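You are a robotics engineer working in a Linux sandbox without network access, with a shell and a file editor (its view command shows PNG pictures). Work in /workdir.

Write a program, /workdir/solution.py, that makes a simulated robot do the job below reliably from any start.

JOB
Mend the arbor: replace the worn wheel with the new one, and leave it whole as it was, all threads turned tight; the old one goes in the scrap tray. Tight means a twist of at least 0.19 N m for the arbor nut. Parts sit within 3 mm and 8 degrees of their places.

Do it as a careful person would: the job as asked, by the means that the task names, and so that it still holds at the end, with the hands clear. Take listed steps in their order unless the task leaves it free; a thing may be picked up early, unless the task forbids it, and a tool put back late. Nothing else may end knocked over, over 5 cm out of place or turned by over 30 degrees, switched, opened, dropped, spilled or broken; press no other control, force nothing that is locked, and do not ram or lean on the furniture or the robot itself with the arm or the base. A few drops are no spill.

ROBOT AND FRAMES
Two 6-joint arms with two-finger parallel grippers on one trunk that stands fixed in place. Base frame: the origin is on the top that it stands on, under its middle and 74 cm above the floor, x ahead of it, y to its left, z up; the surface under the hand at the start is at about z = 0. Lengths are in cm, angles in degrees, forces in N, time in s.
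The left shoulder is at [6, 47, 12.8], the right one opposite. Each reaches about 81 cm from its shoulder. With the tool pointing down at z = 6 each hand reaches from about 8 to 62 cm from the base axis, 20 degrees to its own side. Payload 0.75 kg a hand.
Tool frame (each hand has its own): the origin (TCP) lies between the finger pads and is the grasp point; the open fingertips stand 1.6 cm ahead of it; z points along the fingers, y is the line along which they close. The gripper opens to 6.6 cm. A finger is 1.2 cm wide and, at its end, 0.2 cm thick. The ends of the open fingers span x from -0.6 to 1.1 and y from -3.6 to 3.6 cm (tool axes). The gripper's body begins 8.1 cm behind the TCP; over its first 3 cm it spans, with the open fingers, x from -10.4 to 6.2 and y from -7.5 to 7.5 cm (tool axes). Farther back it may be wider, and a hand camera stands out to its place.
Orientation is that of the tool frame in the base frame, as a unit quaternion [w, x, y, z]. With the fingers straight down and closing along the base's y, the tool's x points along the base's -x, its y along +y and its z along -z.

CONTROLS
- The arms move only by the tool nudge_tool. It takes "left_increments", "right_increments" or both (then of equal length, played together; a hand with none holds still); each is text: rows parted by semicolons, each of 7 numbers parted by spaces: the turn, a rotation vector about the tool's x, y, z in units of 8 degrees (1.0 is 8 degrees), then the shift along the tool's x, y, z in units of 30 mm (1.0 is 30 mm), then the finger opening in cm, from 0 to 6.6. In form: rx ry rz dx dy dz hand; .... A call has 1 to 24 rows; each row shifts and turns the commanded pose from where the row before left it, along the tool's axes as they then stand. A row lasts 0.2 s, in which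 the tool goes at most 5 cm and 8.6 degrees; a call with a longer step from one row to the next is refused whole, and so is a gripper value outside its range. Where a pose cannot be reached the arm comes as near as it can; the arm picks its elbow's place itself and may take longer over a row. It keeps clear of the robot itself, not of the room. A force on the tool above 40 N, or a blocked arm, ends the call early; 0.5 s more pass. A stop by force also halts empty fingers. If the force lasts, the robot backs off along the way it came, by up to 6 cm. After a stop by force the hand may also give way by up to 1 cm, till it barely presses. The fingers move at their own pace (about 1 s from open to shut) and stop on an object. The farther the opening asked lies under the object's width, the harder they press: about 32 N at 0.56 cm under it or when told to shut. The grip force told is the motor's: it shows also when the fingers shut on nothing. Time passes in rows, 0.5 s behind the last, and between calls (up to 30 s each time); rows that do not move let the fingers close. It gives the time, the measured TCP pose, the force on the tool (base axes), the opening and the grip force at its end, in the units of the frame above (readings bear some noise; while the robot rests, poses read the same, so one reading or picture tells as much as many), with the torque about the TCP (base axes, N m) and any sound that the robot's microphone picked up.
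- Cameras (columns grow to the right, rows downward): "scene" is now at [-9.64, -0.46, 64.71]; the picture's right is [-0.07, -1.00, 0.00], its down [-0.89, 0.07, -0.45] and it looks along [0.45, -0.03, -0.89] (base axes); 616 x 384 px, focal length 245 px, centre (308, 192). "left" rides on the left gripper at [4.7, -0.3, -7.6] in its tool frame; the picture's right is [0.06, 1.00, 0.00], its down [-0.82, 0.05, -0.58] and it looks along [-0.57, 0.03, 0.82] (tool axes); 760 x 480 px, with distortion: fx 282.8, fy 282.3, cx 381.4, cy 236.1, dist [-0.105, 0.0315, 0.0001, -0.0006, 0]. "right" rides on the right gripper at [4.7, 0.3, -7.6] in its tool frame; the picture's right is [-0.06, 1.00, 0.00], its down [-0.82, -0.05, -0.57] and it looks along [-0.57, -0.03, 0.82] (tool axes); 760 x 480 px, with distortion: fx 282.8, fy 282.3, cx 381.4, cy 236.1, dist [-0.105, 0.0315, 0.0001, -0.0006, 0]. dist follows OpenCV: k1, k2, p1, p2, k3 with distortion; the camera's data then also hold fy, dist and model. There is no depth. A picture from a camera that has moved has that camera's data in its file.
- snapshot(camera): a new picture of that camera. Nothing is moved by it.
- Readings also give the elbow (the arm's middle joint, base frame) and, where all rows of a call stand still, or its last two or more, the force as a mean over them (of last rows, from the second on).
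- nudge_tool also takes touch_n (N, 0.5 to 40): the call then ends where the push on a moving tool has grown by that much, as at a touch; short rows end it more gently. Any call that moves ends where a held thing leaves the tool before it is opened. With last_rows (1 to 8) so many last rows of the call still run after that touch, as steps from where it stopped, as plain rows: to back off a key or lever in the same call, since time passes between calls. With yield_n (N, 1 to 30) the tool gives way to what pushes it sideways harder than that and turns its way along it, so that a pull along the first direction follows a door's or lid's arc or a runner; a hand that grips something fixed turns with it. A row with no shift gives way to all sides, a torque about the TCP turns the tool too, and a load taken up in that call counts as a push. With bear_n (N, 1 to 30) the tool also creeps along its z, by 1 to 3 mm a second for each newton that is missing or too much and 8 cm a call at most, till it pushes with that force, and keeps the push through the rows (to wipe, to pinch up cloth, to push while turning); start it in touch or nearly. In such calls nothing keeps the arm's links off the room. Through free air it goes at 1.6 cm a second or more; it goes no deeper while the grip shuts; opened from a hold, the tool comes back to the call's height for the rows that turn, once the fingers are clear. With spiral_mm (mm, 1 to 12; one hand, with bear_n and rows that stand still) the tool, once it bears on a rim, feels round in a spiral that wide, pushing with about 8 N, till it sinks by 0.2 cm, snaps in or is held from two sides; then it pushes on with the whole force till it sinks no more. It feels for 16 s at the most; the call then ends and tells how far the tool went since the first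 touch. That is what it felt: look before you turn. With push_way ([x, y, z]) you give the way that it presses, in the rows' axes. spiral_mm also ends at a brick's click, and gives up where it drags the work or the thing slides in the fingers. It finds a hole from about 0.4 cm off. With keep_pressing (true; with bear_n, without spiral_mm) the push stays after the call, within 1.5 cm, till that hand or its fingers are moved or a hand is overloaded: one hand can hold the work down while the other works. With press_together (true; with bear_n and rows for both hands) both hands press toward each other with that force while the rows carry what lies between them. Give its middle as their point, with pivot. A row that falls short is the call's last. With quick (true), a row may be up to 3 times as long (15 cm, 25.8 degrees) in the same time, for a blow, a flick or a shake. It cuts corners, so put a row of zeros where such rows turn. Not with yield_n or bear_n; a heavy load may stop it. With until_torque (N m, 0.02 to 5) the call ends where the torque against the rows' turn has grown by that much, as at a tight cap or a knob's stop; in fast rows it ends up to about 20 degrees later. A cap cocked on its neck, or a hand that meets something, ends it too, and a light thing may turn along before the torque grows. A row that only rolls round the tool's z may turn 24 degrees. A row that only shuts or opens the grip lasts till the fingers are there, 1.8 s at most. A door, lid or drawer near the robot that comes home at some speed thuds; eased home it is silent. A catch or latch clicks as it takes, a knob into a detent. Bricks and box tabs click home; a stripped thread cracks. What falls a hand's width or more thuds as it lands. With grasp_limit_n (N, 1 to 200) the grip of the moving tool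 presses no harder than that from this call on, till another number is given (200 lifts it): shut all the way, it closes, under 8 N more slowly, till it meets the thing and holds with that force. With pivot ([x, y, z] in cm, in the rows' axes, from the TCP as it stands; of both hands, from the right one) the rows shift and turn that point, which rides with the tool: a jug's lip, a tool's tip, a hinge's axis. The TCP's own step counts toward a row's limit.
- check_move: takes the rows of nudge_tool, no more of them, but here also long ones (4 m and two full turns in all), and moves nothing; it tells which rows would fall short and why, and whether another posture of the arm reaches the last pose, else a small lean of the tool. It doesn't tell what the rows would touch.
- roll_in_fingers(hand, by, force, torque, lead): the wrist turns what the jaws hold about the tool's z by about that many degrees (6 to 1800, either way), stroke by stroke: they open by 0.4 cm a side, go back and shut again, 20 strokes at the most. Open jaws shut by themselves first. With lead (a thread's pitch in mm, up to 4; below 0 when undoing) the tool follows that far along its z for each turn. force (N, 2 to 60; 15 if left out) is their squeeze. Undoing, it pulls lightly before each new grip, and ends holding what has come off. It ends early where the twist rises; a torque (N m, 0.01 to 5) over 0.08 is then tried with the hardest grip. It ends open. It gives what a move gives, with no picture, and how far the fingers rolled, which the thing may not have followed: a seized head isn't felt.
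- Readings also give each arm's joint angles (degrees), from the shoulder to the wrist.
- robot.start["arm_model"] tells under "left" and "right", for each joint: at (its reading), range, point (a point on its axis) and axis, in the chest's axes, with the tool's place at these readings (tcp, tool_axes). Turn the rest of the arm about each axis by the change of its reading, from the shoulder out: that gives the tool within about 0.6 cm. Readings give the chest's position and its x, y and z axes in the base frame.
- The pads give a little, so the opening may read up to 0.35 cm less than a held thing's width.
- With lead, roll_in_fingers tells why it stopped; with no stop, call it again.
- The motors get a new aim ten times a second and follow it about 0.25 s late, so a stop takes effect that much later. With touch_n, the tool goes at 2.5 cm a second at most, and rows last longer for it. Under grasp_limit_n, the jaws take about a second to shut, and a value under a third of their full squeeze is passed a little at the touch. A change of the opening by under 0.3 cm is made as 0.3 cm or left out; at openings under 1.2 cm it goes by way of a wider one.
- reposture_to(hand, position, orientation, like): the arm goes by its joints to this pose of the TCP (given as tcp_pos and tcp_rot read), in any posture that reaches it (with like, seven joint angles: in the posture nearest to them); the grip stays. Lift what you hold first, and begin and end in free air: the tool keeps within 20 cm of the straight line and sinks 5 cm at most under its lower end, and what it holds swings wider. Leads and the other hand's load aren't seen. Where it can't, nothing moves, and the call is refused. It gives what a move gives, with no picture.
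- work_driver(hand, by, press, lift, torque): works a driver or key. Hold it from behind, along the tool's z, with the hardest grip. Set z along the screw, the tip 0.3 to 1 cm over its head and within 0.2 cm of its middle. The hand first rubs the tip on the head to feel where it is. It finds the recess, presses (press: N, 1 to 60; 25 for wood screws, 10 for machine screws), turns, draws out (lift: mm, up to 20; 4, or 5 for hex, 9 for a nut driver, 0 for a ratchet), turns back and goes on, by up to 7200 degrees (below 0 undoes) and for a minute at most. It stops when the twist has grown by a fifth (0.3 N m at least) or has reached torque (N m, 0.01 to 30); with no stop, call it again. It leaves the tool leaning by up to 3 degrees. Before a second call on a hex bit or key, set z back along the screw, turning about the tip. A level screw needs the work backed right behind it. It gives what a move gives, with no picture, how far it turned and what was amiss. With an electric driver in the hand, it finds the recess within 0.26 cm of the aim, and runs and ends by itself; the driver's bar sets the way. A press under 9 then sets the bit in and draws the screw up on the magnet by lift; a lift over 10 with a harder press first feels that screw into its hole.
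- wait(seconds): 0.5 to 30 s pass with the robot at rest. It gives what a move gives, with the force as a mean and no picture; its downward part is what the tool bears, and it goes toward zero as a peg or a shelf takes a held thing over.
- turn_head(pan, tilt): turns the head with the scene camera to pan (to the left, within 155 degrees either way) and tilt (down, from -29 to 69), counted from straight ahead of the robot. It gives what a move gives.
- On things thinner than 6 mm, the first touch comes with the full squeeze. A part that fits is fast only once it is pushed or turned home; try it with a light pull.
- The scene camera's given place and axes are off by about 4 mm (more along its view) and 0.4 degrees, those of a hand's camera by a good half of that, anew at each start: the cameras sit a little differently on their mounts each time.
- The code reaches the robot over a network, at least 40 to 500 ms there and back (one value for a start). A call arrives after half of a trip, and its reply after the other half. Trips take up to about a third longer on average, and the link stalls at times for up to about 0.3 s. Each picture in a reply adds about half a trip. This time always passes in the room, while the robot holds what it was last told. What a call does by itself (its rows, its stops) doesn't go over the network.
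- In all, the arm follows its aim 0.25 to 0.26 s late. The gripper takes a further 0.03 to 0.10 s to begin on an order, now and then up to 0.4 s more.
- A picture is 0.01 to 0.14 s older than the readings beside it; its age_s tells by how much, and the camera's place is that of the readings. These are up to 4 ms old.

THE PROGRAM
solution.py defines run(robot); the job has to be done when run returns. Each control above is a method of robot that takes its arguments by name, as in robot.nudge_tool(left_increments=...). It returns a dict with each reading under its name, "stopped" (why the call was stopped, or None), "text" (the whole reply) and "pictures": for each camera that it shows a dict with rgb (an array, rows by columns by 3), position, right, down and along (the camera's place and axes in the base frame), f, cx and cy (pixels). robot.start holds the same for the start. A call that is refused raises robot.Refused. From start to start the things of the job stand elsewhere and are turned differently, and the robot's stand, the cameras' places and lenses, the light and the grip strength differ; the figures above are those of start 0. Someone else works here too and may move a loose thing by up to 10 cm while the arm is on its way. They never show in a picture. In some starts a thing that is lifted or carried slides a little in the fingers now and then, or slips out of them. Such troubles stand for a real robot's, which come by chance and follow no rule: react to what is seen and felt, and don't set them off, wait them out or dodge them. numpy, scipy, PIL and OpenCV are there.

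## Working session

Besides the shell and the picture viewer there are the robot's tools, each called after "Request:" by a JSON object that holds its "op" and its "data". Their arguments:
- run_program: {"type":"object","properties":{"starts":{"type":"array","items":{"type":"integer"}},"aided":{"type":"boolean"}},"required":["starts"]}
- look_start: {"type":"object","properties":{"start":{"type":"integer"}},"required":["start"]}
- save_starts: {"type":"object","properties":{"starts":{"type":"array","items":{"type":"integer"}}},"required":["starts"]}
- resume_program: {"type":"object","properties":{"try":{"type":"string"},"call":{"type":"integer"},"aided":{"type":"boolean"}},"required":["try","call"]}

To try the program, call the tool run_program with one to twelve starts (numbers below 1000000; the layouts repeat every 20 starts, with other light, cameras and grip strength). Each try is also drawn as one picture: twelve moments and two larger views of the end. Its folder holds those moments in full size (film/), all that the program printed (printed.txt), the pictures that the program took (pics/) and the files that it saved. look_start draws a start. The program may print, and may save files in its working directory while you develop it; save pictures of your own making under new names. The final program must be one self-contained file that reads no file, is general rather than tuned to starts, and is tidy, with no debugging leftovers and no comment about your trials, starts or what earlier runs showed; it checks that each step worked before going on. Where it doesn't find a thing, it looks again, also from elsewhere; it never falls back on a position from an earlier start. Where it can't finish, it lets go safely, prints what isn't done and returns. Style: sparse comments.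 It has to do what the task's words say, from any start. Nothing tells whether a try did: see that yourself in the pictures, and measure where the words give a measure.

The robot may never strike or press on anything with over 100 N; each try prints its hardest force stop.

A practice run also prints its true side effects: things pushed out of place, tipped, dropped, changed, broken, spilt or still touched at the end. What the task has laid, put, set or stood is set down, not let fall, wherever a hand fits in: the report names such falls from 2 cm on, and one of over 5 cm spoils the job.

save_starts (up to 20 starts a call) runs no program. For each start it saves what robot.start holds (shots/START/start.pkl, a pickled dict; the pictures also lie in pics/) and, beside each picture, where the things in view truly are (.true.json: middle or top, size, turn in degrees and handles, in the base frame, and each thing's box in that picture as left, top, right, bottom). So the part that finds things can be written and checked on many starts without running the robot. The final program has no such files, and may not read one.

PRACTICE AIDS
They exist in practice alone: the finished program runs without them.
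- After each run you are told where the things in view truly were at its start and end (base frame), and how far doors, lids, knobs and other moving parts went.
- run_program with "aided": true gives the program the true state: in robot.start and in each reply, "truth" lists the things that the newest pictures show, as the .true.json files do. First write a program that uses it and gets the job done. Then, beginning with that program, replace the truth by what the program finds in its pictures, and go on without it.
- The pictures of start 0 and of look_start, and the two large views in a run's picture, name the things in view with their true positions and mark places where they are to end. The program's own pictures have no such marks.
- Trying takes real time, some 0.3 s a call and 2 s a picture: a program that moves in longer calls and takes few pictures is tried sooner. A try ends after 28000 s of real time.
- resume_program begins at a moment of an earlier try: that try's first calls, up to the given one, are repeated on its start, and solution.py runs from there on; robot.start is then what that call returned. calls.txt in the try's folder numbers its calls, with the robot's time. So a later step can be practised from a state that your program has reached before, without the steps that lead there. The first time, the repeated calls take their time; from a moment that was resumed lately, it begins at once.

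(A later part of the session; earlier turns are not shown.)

View /tmp/m0.png

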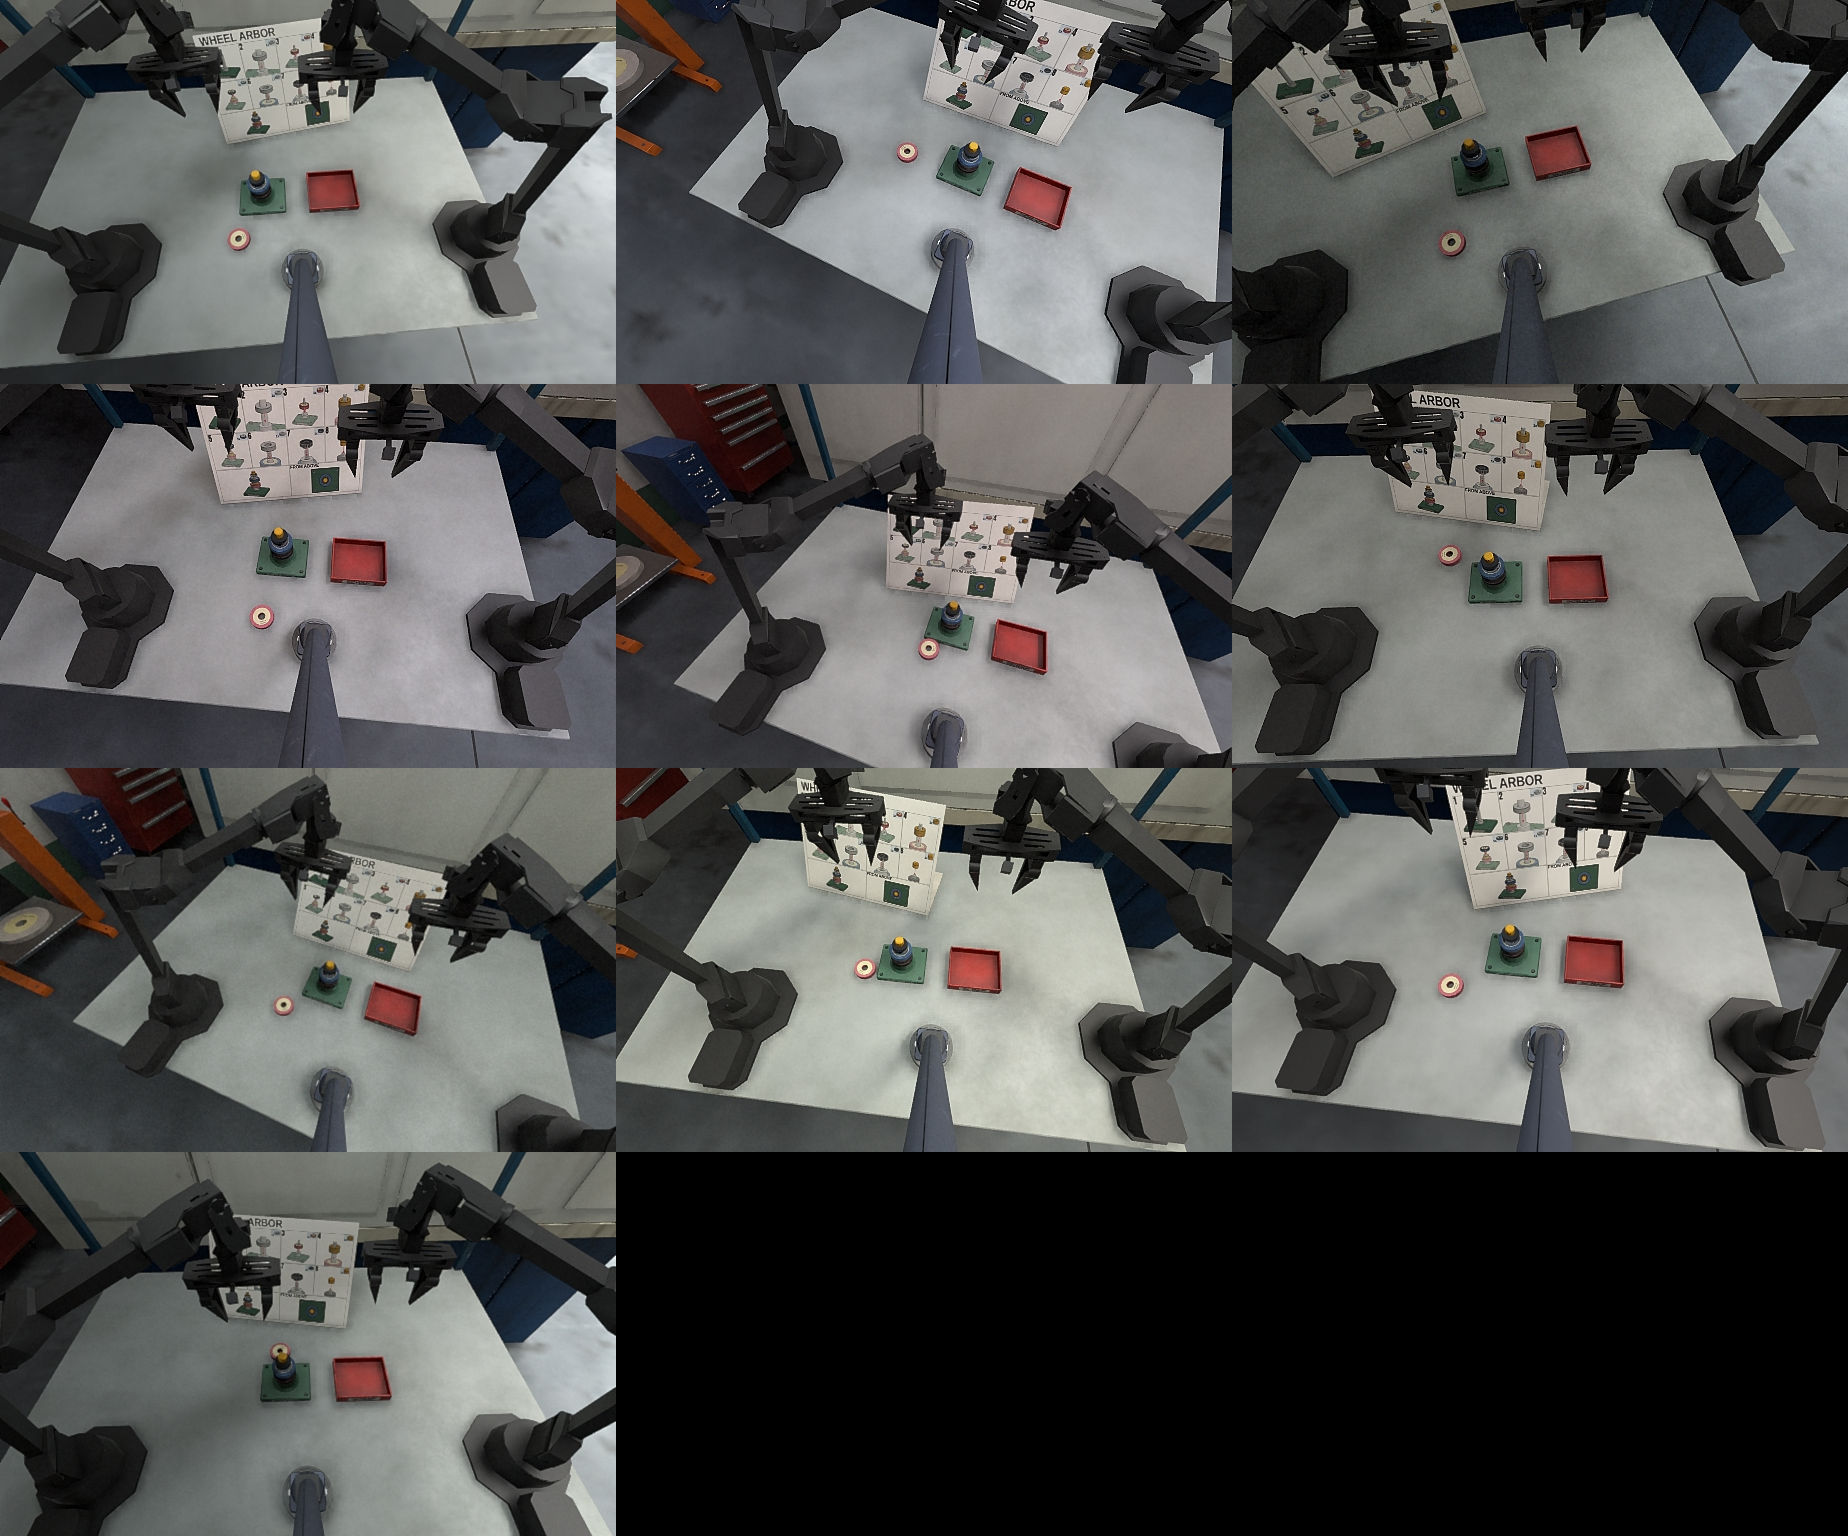

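View /tmp/m1.png

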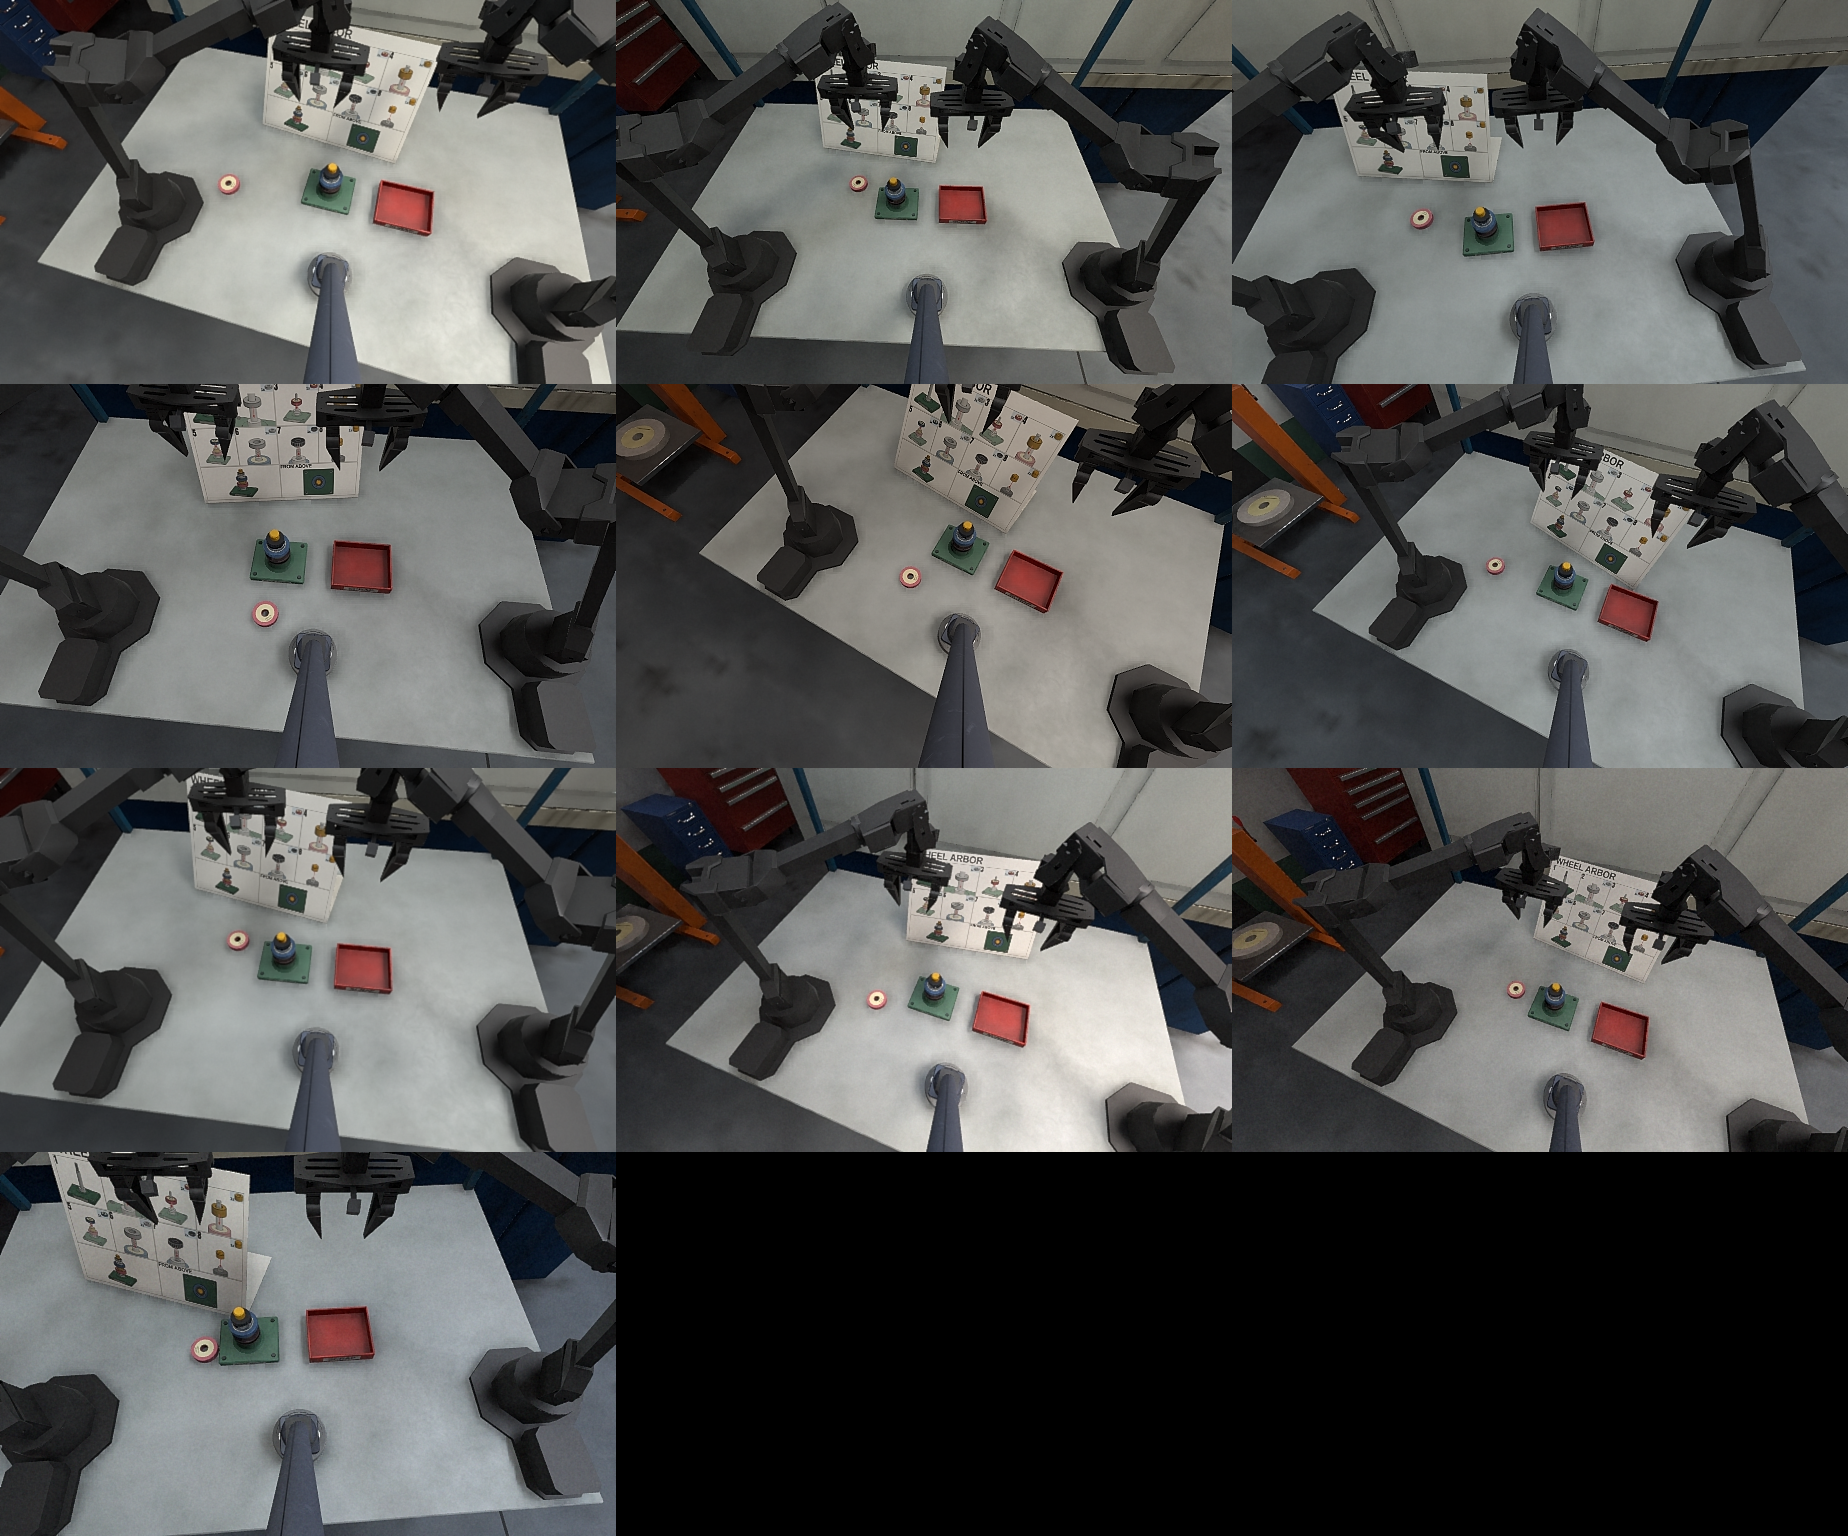

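```bash
mkdir -p /workdir/dev; cd /workdir; cat > dev/base.py <<'EOF'
import numpy as np, cv2, json, pickle
from scipy.spatial.transform import Rotation as Rot

def quat_R(q): return Rot.from_quat([q[1],q[2],q[3],q[0]]).as_matrix()
def R_quat(R):
    q=Rot.from_matrix(R).as_quat(); return [q[3],q[0],q[1],q[2]]
DOWN=np.diag([-1.,1.,-1.])
def Rz(a): return Rot.from_euler('z',a,degrees=True).as_matrix()
def Ry(a): return Rot.from_euler('y',a,degrees=True).as_matrix()
def Rx(a): return Rot.from_euler('x',a,degrees=True).as_matrix()

class Arm:
    def __init__(s,robot,side):
        s.r=robot; s.side=side; s.last=robot.start; s.w=robot.start[side+'_width']; s.w=min(s.w,6.6)
    @property
    def p(s): return np.array(s.last[s.side+'_tcp_pos'],float)
    @property
    def R(s): return quat_R(s.last[s.side+'_tcp_rot'])
    def rows(s,dp,R1,w,step=3.0,rstep=8.0,n=None):
        R0=s.R
        rv=Rot.from_matrix(R0.T@R1).as_rotvec()
        if n is None: n=int(max(1,np.ceil(np.linalg.norm(dp)/step),np.ceil(np.degrees(np.linalg.norm(rv))/rstep)))
        out=[];R=R0
        for i in range(n):
            d=R.T@(np.array(dp)/n)
            out.append(list(np.degrees(rv)/n/8)+list(d/3)+[w])
            R=R@Rot.from_rotvec(rv/n).as_matrix()
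        return out
    def send(s,rows,**k):
        for i in range(0,len(rows),24):
            s.last=s.r.nudge_tool(**{s.side+'_increments':'; '.join(' '.join('%.4f'%v for v in r) for r in rows[i:i+24])},**k)
        return s.last
    def go(s,p,R=None,w=None,step=3.0,**k):
        if w is not None: s.w=w
        R=s.R if R is None else R
        return s.send(s.rows(np.array(p)-s.p,R,s.w,step),**k)
    def show(s,t=''):
        l=s.last;k=s.side
        print(t,'t',l['time'],'p',l[k+'_tcp_pos'],'rv',np.round(Rot.from_matrix(s.R@DOWN.T).as_rotvec(degrees=True),1),'F',l[k+'_contact_force'],'T',l[k+'_torque'],'w',l[k+'_width'],'g',l[k+'_grip_force'],'q',l[k+'_joint angles'],'stop',l['stopped'])
EOF
cat dev/base.py > solution.py; cat >> solution.py <<'EOF'
def run(robot):
    L=Arm(robot,'left'); R=Arm(robot,'right')
    print(robot.start.get('truth'))
    r=R.go([22,-28,28],DOWN); R.show('R'); print(r['text']); print(r.keys(), r['pictures'].keys())
    L.last=r
    L.go([22,10,24],DOWN); L.show()
    r=robot.snapshot(camera='left'); print(r['text']); print(r.keys())
    L.send([[0,0,0,0,0,0,6.6]]); L.show('zero')
    L.send([[0,0,0,0,0,0,6.6]]); L.show('zero')
    L.go([22,10,17],DOWN); L.show()
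    robot.snapshot(camera='left')
    L.go([22,10,24],DOWN); L.show()
    L.go([36,5,24],DOWN@Ry(-25)); L.show()
    robot.snapshot(camera='left')
    L.go([38,5,20],DOWN@Ry(-30)); L.show()
    robot.snapshot(camera='left')
    L.go([22,24,22],DOWN); L.show()
    L.go([22,18,12],Rx(-40)@Rz(-90)@DOWN); L.show()
    robot.snapshot(camera='left')
    L.go([22,16,8],Rx(-40)@Rz(-90)@DOWN); L.show()
    robot.snapshot(camera='left')
    robot.snapshot(camera='scene')
EOF
```

```text
(no output)
```

Request:
{"op": "run_program", "data": {"starts": [0], "aided": true}}

```text
start 0: the program ran to its end; ended at 18 s after 18 calls; force stops 0; side effects: none; picture: runs/003_start0/film.png
truly, at the start (base frame, cm): new wheel middle [9.7, 16.3, 0.8], turned 22.0 degrees; blue wheel middle [22.0, 10.0, 8.5], turned -90.0 degrees; arbor flange middle [22.0, 10.0, 9.6], turned -90.0 degrees; arbor nut middle [22.0, 10.0, 10.9], turned -90.0 degrees; thread cap middle [22.0, 10.0, 12.7], turned -90.0 degrees; worn wheel middle [22.0, 10.0, 5.2], turned -90.0 degrees; scrap tray top [22.0, -10.0, 0.4], turned -90.0 degrees; scrap tray middle [22.0, -10.0, 1.4], turned -90.0 degrees; leaflet middle [54.9, 2.7, 13.3], turned -80.0 degrees
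truly, at the end (base frame, cm): arbor flange middle [22.0, 10.0, 3.9], turned -90.0 degrees; new wheel middle [9.7, 16.3, 0.8], turned 22.0 degrees; wheel spacer middle [22.0, 10.0, 6.9], turned -90.0 degrees; blue wheel middle [22.0, 10.0, 8.5], turned -90.0 degrees; arbor flange middle [22.0, 10.0, 9.6], turned -90.0 degrees; arbor nut middle [22.0, 10.0, 10.9], turned -90.0 degrees; thread cap middle [22.0, 10.0, 12.7], turned -90.0 degrees; worn wheel middle [22.0, 10.0, 5.2], turned -90.0 degrees; scrap tray top [22.0, -10.0, 0.4], turned -90.0 degrees; scrap tray middle [22.0, -10.0, 1.4], turned -90.0 degrees; leaflet middle [54.9, 2.7, 13.3], turned -80.0 degrees
.7, 3.8]
right_torque: [0.06, -0.1, 0.01]
right_width: 6.6
right_grip_force: 0.0
right_joint angles: [49.6, -20.1, 0.0, 100.5, 0.4, 99.4, 49.5]
right_elbow: [3.0, -50.59, 43.0]
right joints allow a turn about the tool's z of: [120.0, -220.0]
chest position: [-0.01, -0.01, 12.8]
chest axes: [[1.0, 0.0, 0.0], [0.0, 1.0, 0.0], [0.0, 0.0, 1.0]]
head pan, tilt: [-4.2, 63.0]
dict_keys(['stopped', 'text', 'time', 'left_tcp_pos', 'left_tcp_rot', 'left_contact_force', 'left_torque', 'left_width', 'left_grip_force', 'left_joint angles', 'left_elbow', 'right_tcp_pos', 'right_tcp_rot', 'right_contact_force', 'right_torque', 'right_width', 'right_grip_force', 'right_joint angles', 'right_elbow', "right joints allow a turn about the tool's z of", 'chest position', 'chest axes', 'head pan, tilt', 'truth', 'pictures']) dict_keys([])
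 t 3.7 p [22.04, 10.08, 24.16] rv [ 0.2  0.  -0.2] F [-1.7, 3.2, -0.4] T [0.14, 0.13, -0.02] w 6.6 g 0.0 q [66.5, 8.7, 0.0, 76.4, -0.1, 95.0, 66.2] stop None
taken
dict_keys(['stopped', 'text', 'taken', 'truth', 'pictures'])
zero t 4.6 p [22.06, 10.07, 24.16] rv [ 0.1 -0.1 -0.2] F [-0.9, 2.7, -0.9] T [0.12, 0.12, -0.04] w 6.6 g 0.1 q [66.5, 8.7, 0.0, 76.4, -0.1, 95.0, 66.2] stop None
zero t 5.3 p [22.06, 10.07, 24.16] rv [ 0.1 -0.1 -0.2] F [-2.0, 2.5, 0.2] T [0.14, 0.15, -0.03] w 6.6 g 0.0 q [66.5, 8.7, 0.0, 76.4, -0.1, 95.0, 66.2] stop None
 t 6.5 p [22.12, 9.8, 17.35] rv [-0.6 -0.3  0.1] F [0.1, -0.6, 1.9] T [0.12, 0.09, -0.03] w 6.6 g 0.0 q [66.6, 9.0, 0.0, 89.0, -0.1, 81.2, 66.7] stop None
 t 7.8 p [21.94, 10.05, 22.99] rv [0.9 0.3 0.2] F [-0.9, 3.8, -3.6] T [-0.14, -0.03, -0.02] w 6.6 g 0.0 q [66.7, 9.1, 0.0, 78.1, -0.1, 93.8, 66.8] stop None
 t 9.4 p [35.62, 5.01, 24.56] rv [ -0.2 -24.6  -0.2] F [-5.2, 8.0, -3.2] T [0.07, 0.17, 0.08] w 6.6 g 0.1 q [63.0, 23.5, 0.0, 57.4, -21.6, 87.4, 61.5] stop None
 t 10.5 p [38.23, 4.79, 20.48] rv [ -0.6 -30.4   0.5] F [-0.6, 0.0, 2.9] T [0.02, 0.13, 0.04] w 6.6 g 0.1 q [62.2, 23.7, 0.0, 66.5, -27.2, 75.8, 66.2] stop None
 t 13.0 p [22.33, 23.84, 21.52] rv [ 0.2 -0.6 -0.2] F [2.7, -4.4, 0.7] T [-0.1, -0.16, 0.0] w 6.6 g 0.1 q [55.2, -14.4, 0.0, 107.9, -0.5, 86.3, 55.0] stop None
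 t 16.2 p [21.89, 18.12, 12.51] rv [-31.2 -31.9 -86.1] F [-0.5, -0.9, 3.7] T [0.05, -0.1, -0.02] w 6.6 g 0.0 q [45.3, -17.4, 0.0, 138.4, 47.4, 37.8, -77.9] stop None
 t 17.3 p [21.95, 16.11, 8.06] rv [-31.8 -31.1 -85.8] F [1.9, -0.2, 2.9] T [0.05, 0.12, -0.17] w 6.6 g 0.0 q [48.2, -7.8, 0.0, 139.7, 59.9, 30.3, -90.4] stop None
```

```bash
cd /workdir/runs/003_start0; ls -R . | head -70; cat calls.txt | cut -c1-200; head -c 3500 printed.txt
```

```text
.:
calls.txt
film
film.png
pics
printed.txt
solution.py

./film:
00_0s.png
01_0s.png
02_5s.png
03_5s.png
04_11s.png
05_11s.png
06_16s.png
07_16s.png
08_18s.png
09_18s.png
10_18s.png
11_18s.png

./pics:
000_left.json
000_left.png
000_right.json
000_right.png
000_scene.json
000_scene.png
003_left.json
003_left.png
008_left.json
008_left.png
011_left.json
011_left.png
014_left.json
014_left.png
018_left.json
018_left.png
020_left.json
020_left.png
021_scene.json
021_scene.png
1 2.1 s nudge_tool
2 3.7 s nudge_tool
3 3.7 s snapshot
4 4.6 s nudge_tool
5 5.3 s nudge_tool
6 6.5 s nudge_tool
7 6.6 s snapshot
8 7.8 s nudge_tool
9 9.4 s nudge_tool
10 9.5 s snapshot
11 10.5 s nudge_tool
12 10.6 s snapshot
13 13.0 s nudge_tool
14 16.2 s nudge_tool
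15 16.3 s snapshot
16 17.3 s nudge_tool
17 17.4 s snapshot
18 17.5 s snapshot
[{'name': 'new wheel', 'centre': [9.7, 16.3, 0.8], 'size': [5.8, 5.8, 1.6], 'yaw': 22.0, 'tilt': 0, 'foot_top_z': [0.0, 1.6]}, {'name': 'blue wheel', 'centre': [22.0, 10.0, 8.5], 'size': [5.8, 5.8, 1.3], 'yaw': -90.0, 'tilt': 0, 'foot_top_z': [7.8, 9.1]}, {'name': 'arbor flange', 'centre': [22.0, 10.0, 9.6], 'size': [4.0, 4.0, 1.0], 'yaw': -90.0, 'tilt': 0, 'foot_top_z': [9.1, 10.1]}, {'name': 'arbor nut', 'centre': [22.0, 10.0, 10.9], 'size': [3.8, 3.6, 1.5], 'yaw': -90.0, 'tilt': 0, 'foot_top_z': [10.2, 11.7]}, {'name': 'thread cap', 'centre': [22.0, 10.0, 12.7], 'size': [2.0, 2.0, 1.6], 'yaw': -90.0, 'tilt': 0, 'foot_top_z': [11.9, 13.5]}, {'name': 'worn wheel', 'centre': [22.0, 10.0, 5.2], 'size': [5.8, 5.8, 1.6], 'yaw': -90.0, 'tilt': 0, 'foot_top_z': [4.4, 6.0]}, {'name': 'scrap tray', 'top': [22.0, -10.0, 0.4], 'size': [12.8, 10.8], 'yaw': -90.0}, {'name': 'scrap tray', 'centre': [22.0, -10.0, 1.4], 'size': [14.0, 12.0, 2.8], 'yaw': -90.0, 'tilt': 0, 'foot_top_z': [0.0, 2.8]}, {'name': 'leaflet', 'centre': [54.9, 2.7, 13.3], 'size': [42.0, 19.3, 26.5], 'yaw': -80.0, 'tilt': 0, 'foot_top_z': [0.0, 26.5]}]
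R t 2.1 p [22.08, -27.91, 28.04] rv [0.5 0.1 0.1] F [3.9, 4.7, 3.8] T [0.06, -0.1, 0.01] w 6.6 g 0.0 q [49.6, -20.1, 0.0, 100.5, 0.4, 99.4, 49.5] stop None
time: 2.1
left_tcp_pos: [29.89, 18.81, 28.42]
left_tcp_rot: [-0.006, 0.002, 1.0, 0.006]
left_contact_force: [-3.2, 3.4, -3.7]
left_torque: [-0.14, -0.07, -0.01]
left_width: 6.6
left_grip_force: 0.1
left_joint angles: [49.7, 3.8, 0.0, 74.6, 0.1, 102.7, 49.4]
left_elbow: [11.1, 40.99, 42.31]
right_tcp_pos: [22.08, -27.91, 28.04]
right_tcp_rot: [-0.001, -0.001, 1.0, 0.004]
right_contact_force: [3.9, 4.7, 3.8]
right_torque: [0.06, -0.1, 0.01]
right_width: 6.6
right_grip_force: 0.0
right_joint angles: [49.6, -20.1, 0.0, 100.5, 0.4, 99.4, 49.5]
right_elbow: [3.0, -50.59, 43.0]
right joints allow a turn about the tool's z of: [120.0, -220.0]
chest position: [-0.01, -0.01, 12.8]
chest axes: [[1.0, 0.0, 0.0], [0.0, 1.0, 0.0], [0.0, 0.0, 1.0]]
head pan, tilt: [-4.2, 63.0]
dict_keys(['stopped', 'text', 'time', 'left_tcp_pos', 'left_tcp_rot', 'left_contact_force', 'left_torque', 'left_width', 'left_grip_force', 'left_joint angles', 'left_elbow', 'right_tcp_pos', 'right_tcp_rot', 'right_contact_force', 'right_torque', 'right_width', 'right_grip_force', 'right_joint angles', 'right_elbow', "right joints allow a turn about the tool's z of", 'chest position', 'chest axes', 'head pan, tilt', 'truth', 'pictures']) dict_keys([])
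 t 3.7 p [22.04, 10.08, 24.16] rv [ 0.2  0.  -0.2] F [-1.7, 3.2, -0.4] T [0.14, 0.13, -0.02] w 6.6 g 0.0 q [66.5, 8.7, 0.0, 76.4, -0.1, 95.0, 66.2] stop None
taken
dict_keys(['stopped', 'text', 'taken', 'truth', 'pictures'])
zero t 4.6 p [22.06, 10.07, 24.16] rv [ 0.1 -0.1 -0.2] F [-0.9, 2.7, -0.9] T [0.12, 0.12, -0.04] w 6.6 g 0.1 q [66.5, 8.7, 0.0, 76.4, -0.1, 95.0, 66.2] stop None
zero t 5.3 p [22.06, 10.07, 24.16] rv [ 0.1 -0.1 -0.2] F [-2.0, 2.5, 0.2] T [0.14, 0.15, -0.03] w 6.6 g 0.0 q [66.5, 8.7, 0.0, 76.4, -0.1, 95.0, 66.2] stop None
 t 6.5 p [22.12, 9.8, 17.35] rv [-0.6 -0.3  0.1] F [0.1, -0.6, 1.9] T [0.12, 0.09, -0.03] w 6.6 g 0.0 q [66.6, 9.0, 0.0, 89.0, -0.1, 81.2, 66.7] stop None
 t 7.8 p [21.94, 10.05, 22.99] rv [0.9 0.3 0.2] F [-0.9, 3.8, -3.6] T [-0.14, -0.03, -0.02] w 6.6 g 0.0 q [66.7, 9.1, 0.0, 78.1, -0.1, 93.8, 66.8] stop None
 t 9.4 p [35.62, 5.01, 24.56] rv [ -0.2 -24.6  -0.2] F [-5.2, 8.0, -3.2] T [0.07, 0.17, 0.08] w 6.6 g 0.1 q [63.0, 23.5, 0.0,
```

```bash
cd /workdir; cat > dev/mont.py <<'EOF'
import sys
from PIL import Image, ImageDraw
def mont(files,out,cols=2,scale=1.0,crop=None):
    ims=[]
    for f in files:
        im=Image.open(f).convert('RGB')
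        if crop: im=im.crop(crop)
        if scale!=1: im=im.resize((int(im.width*scale),int(im.height*scale)),Image.LANCZOS)
        ImageDraw.Draw(im).text((3,3),f.split('/')[-1],fill=(255,255,0))
        ims.append(im)
    w=max(i.width for i in ims);h=max(i.height for i in ims)
    W=Image.new('RGB',(w*cols,h*((len(ims)+cols-1)//cols)))
    for k,i in enumerate(ims): W.paste(i,(w*(k%cols),h*(k//cols)))
    W.save(out)
if __name__=='__main__':
    a=sys.argv[1:]; crop=None
    if a[0].startswith('c='): crop=tuple(int(v) for v in a[0][2:].split(',')); a=a[1:]
    mont(a[2:],'/tmp/m.png',int(a[0]),float(a[1]),crop)
EOF
cd runs/003_start0/pics; python3 /workdir/dev/mont.py 2 1.2 003_left.png 008_left.png 011_left.png 014_left.png 018_left.png 020_left.png
```

```text
(no output)
```

View /tmp/m.png

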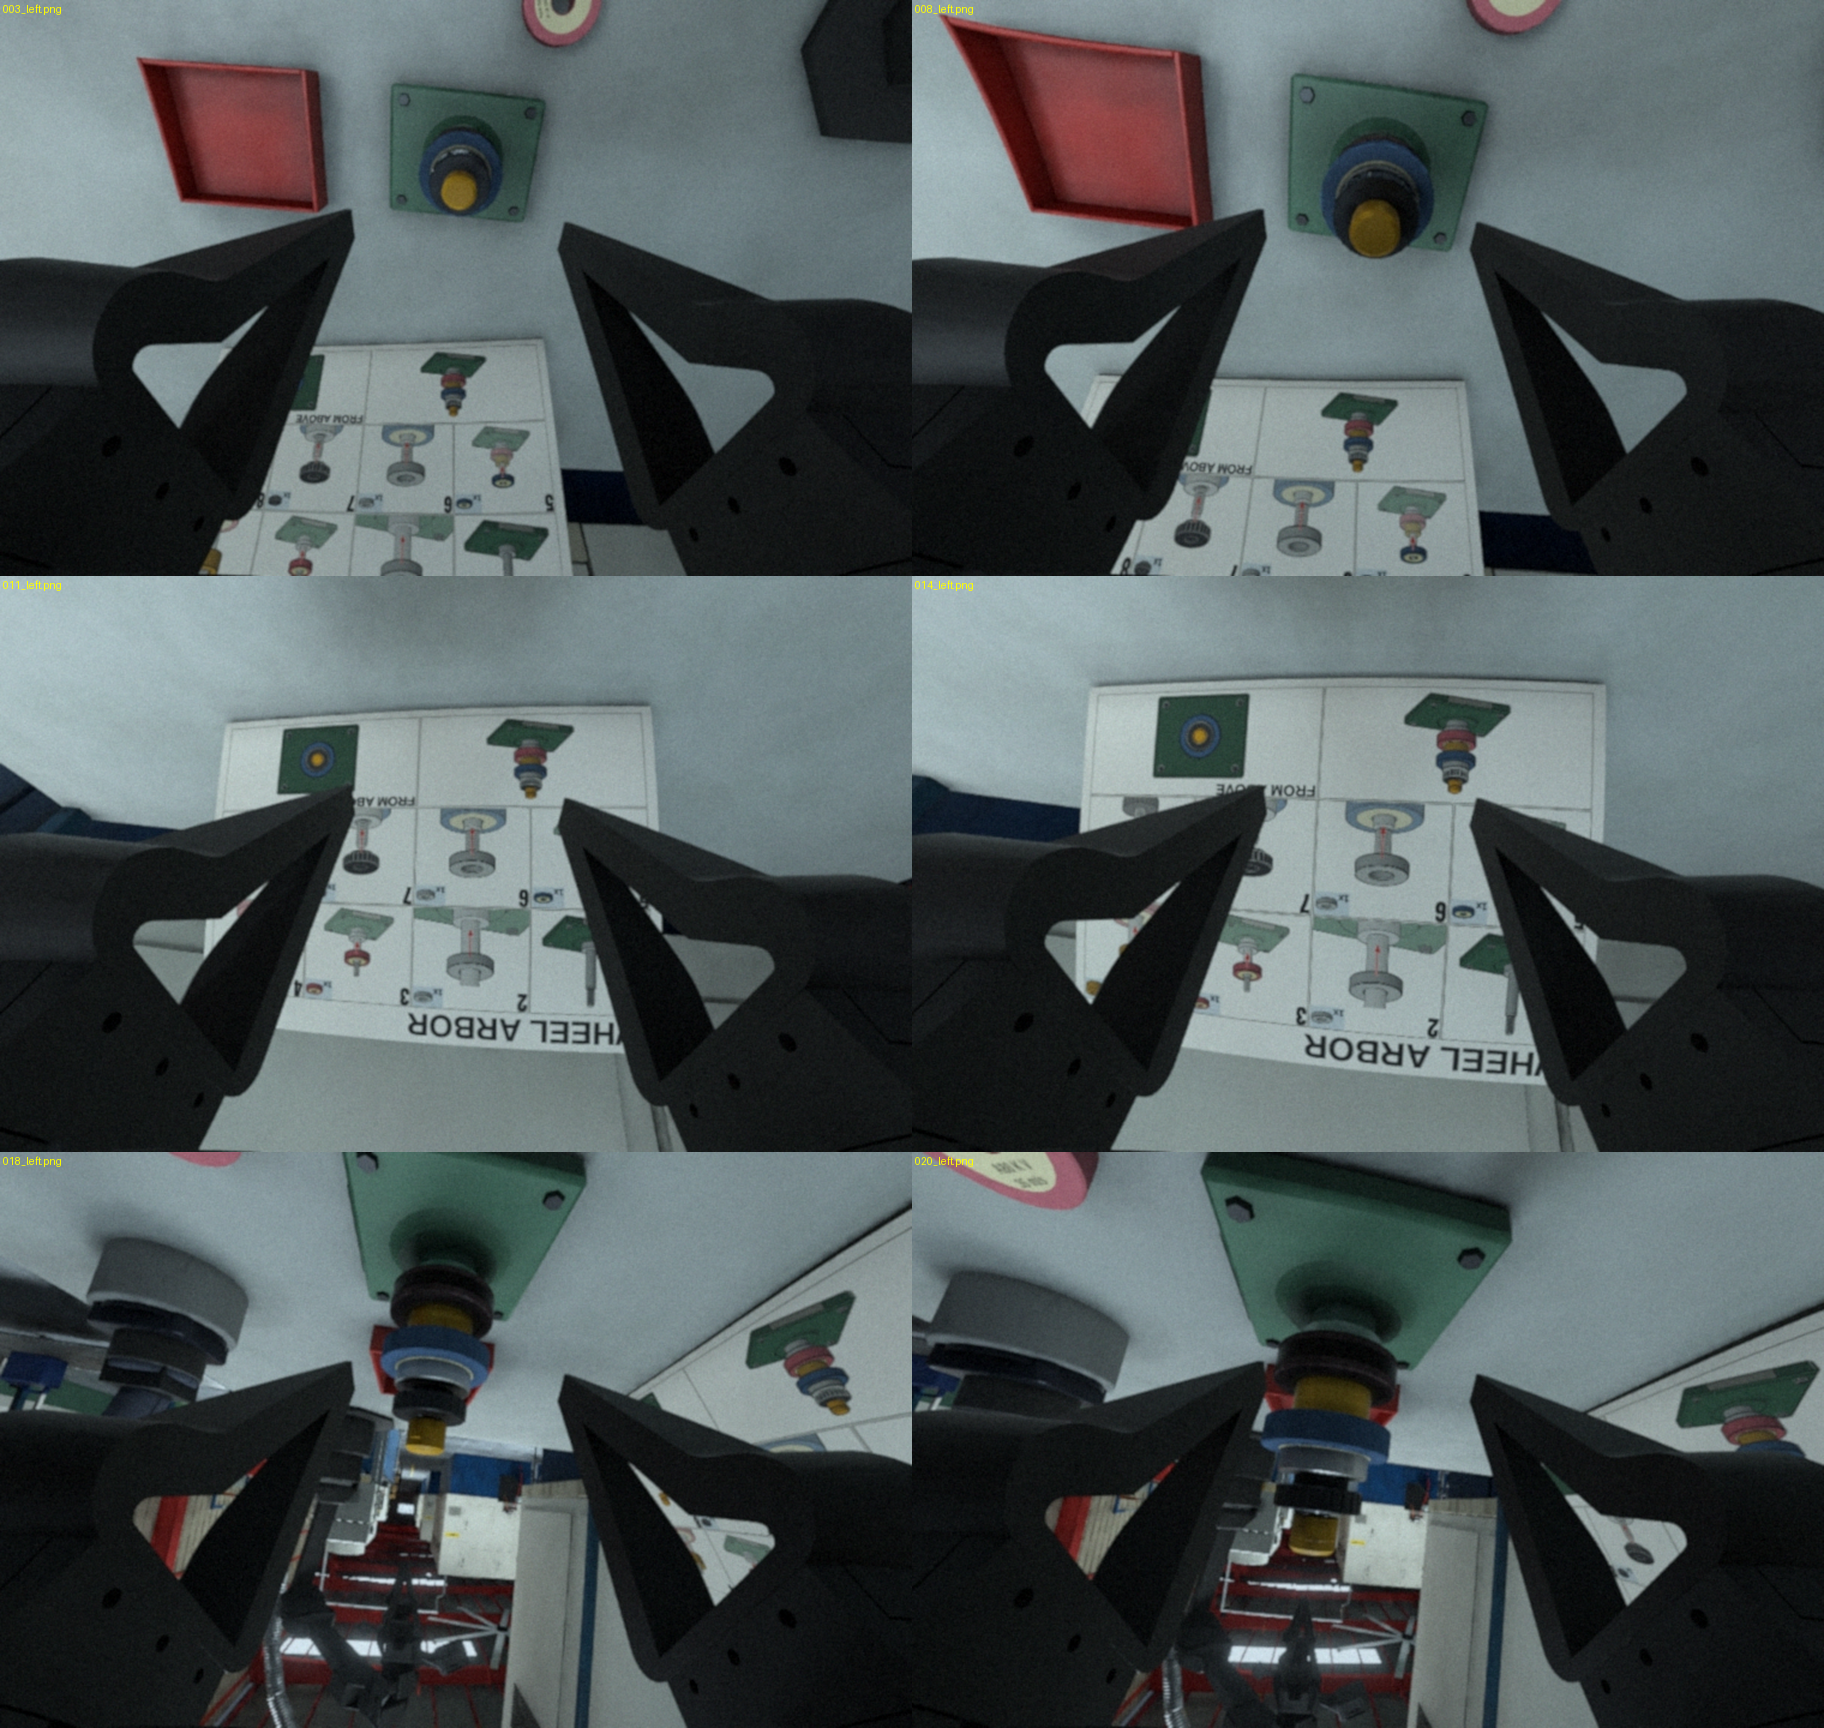

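```bash
cd /workdir/runs/003_start0/pics; python3 -c "
from PIL import Image
a=Image.open('020_left.png').crop((240,60,460,360)).rotate(180).resize((880,1200),Image.BICUBIC).point(lambda v:255*(v/255)**0.6)
b=Image.open('018_left.png').crop((280,30,460,275)).rotate(180).resize((880,1200),Image.BICUBIC).point(lambda v:255*(v/255)**0.6)
W=Image.new('RGB',(1760,1200));W.paste(a,(0,0));W.paste(b,(880,0));W.save('/tmp/a.png')
Image.open('014_left.png').crop((140,70,600,430)).rotate(180).resize((1610,1260),Image.BICUBIC).save('/tmp/b.png')
"
```

```text
(no output)
```

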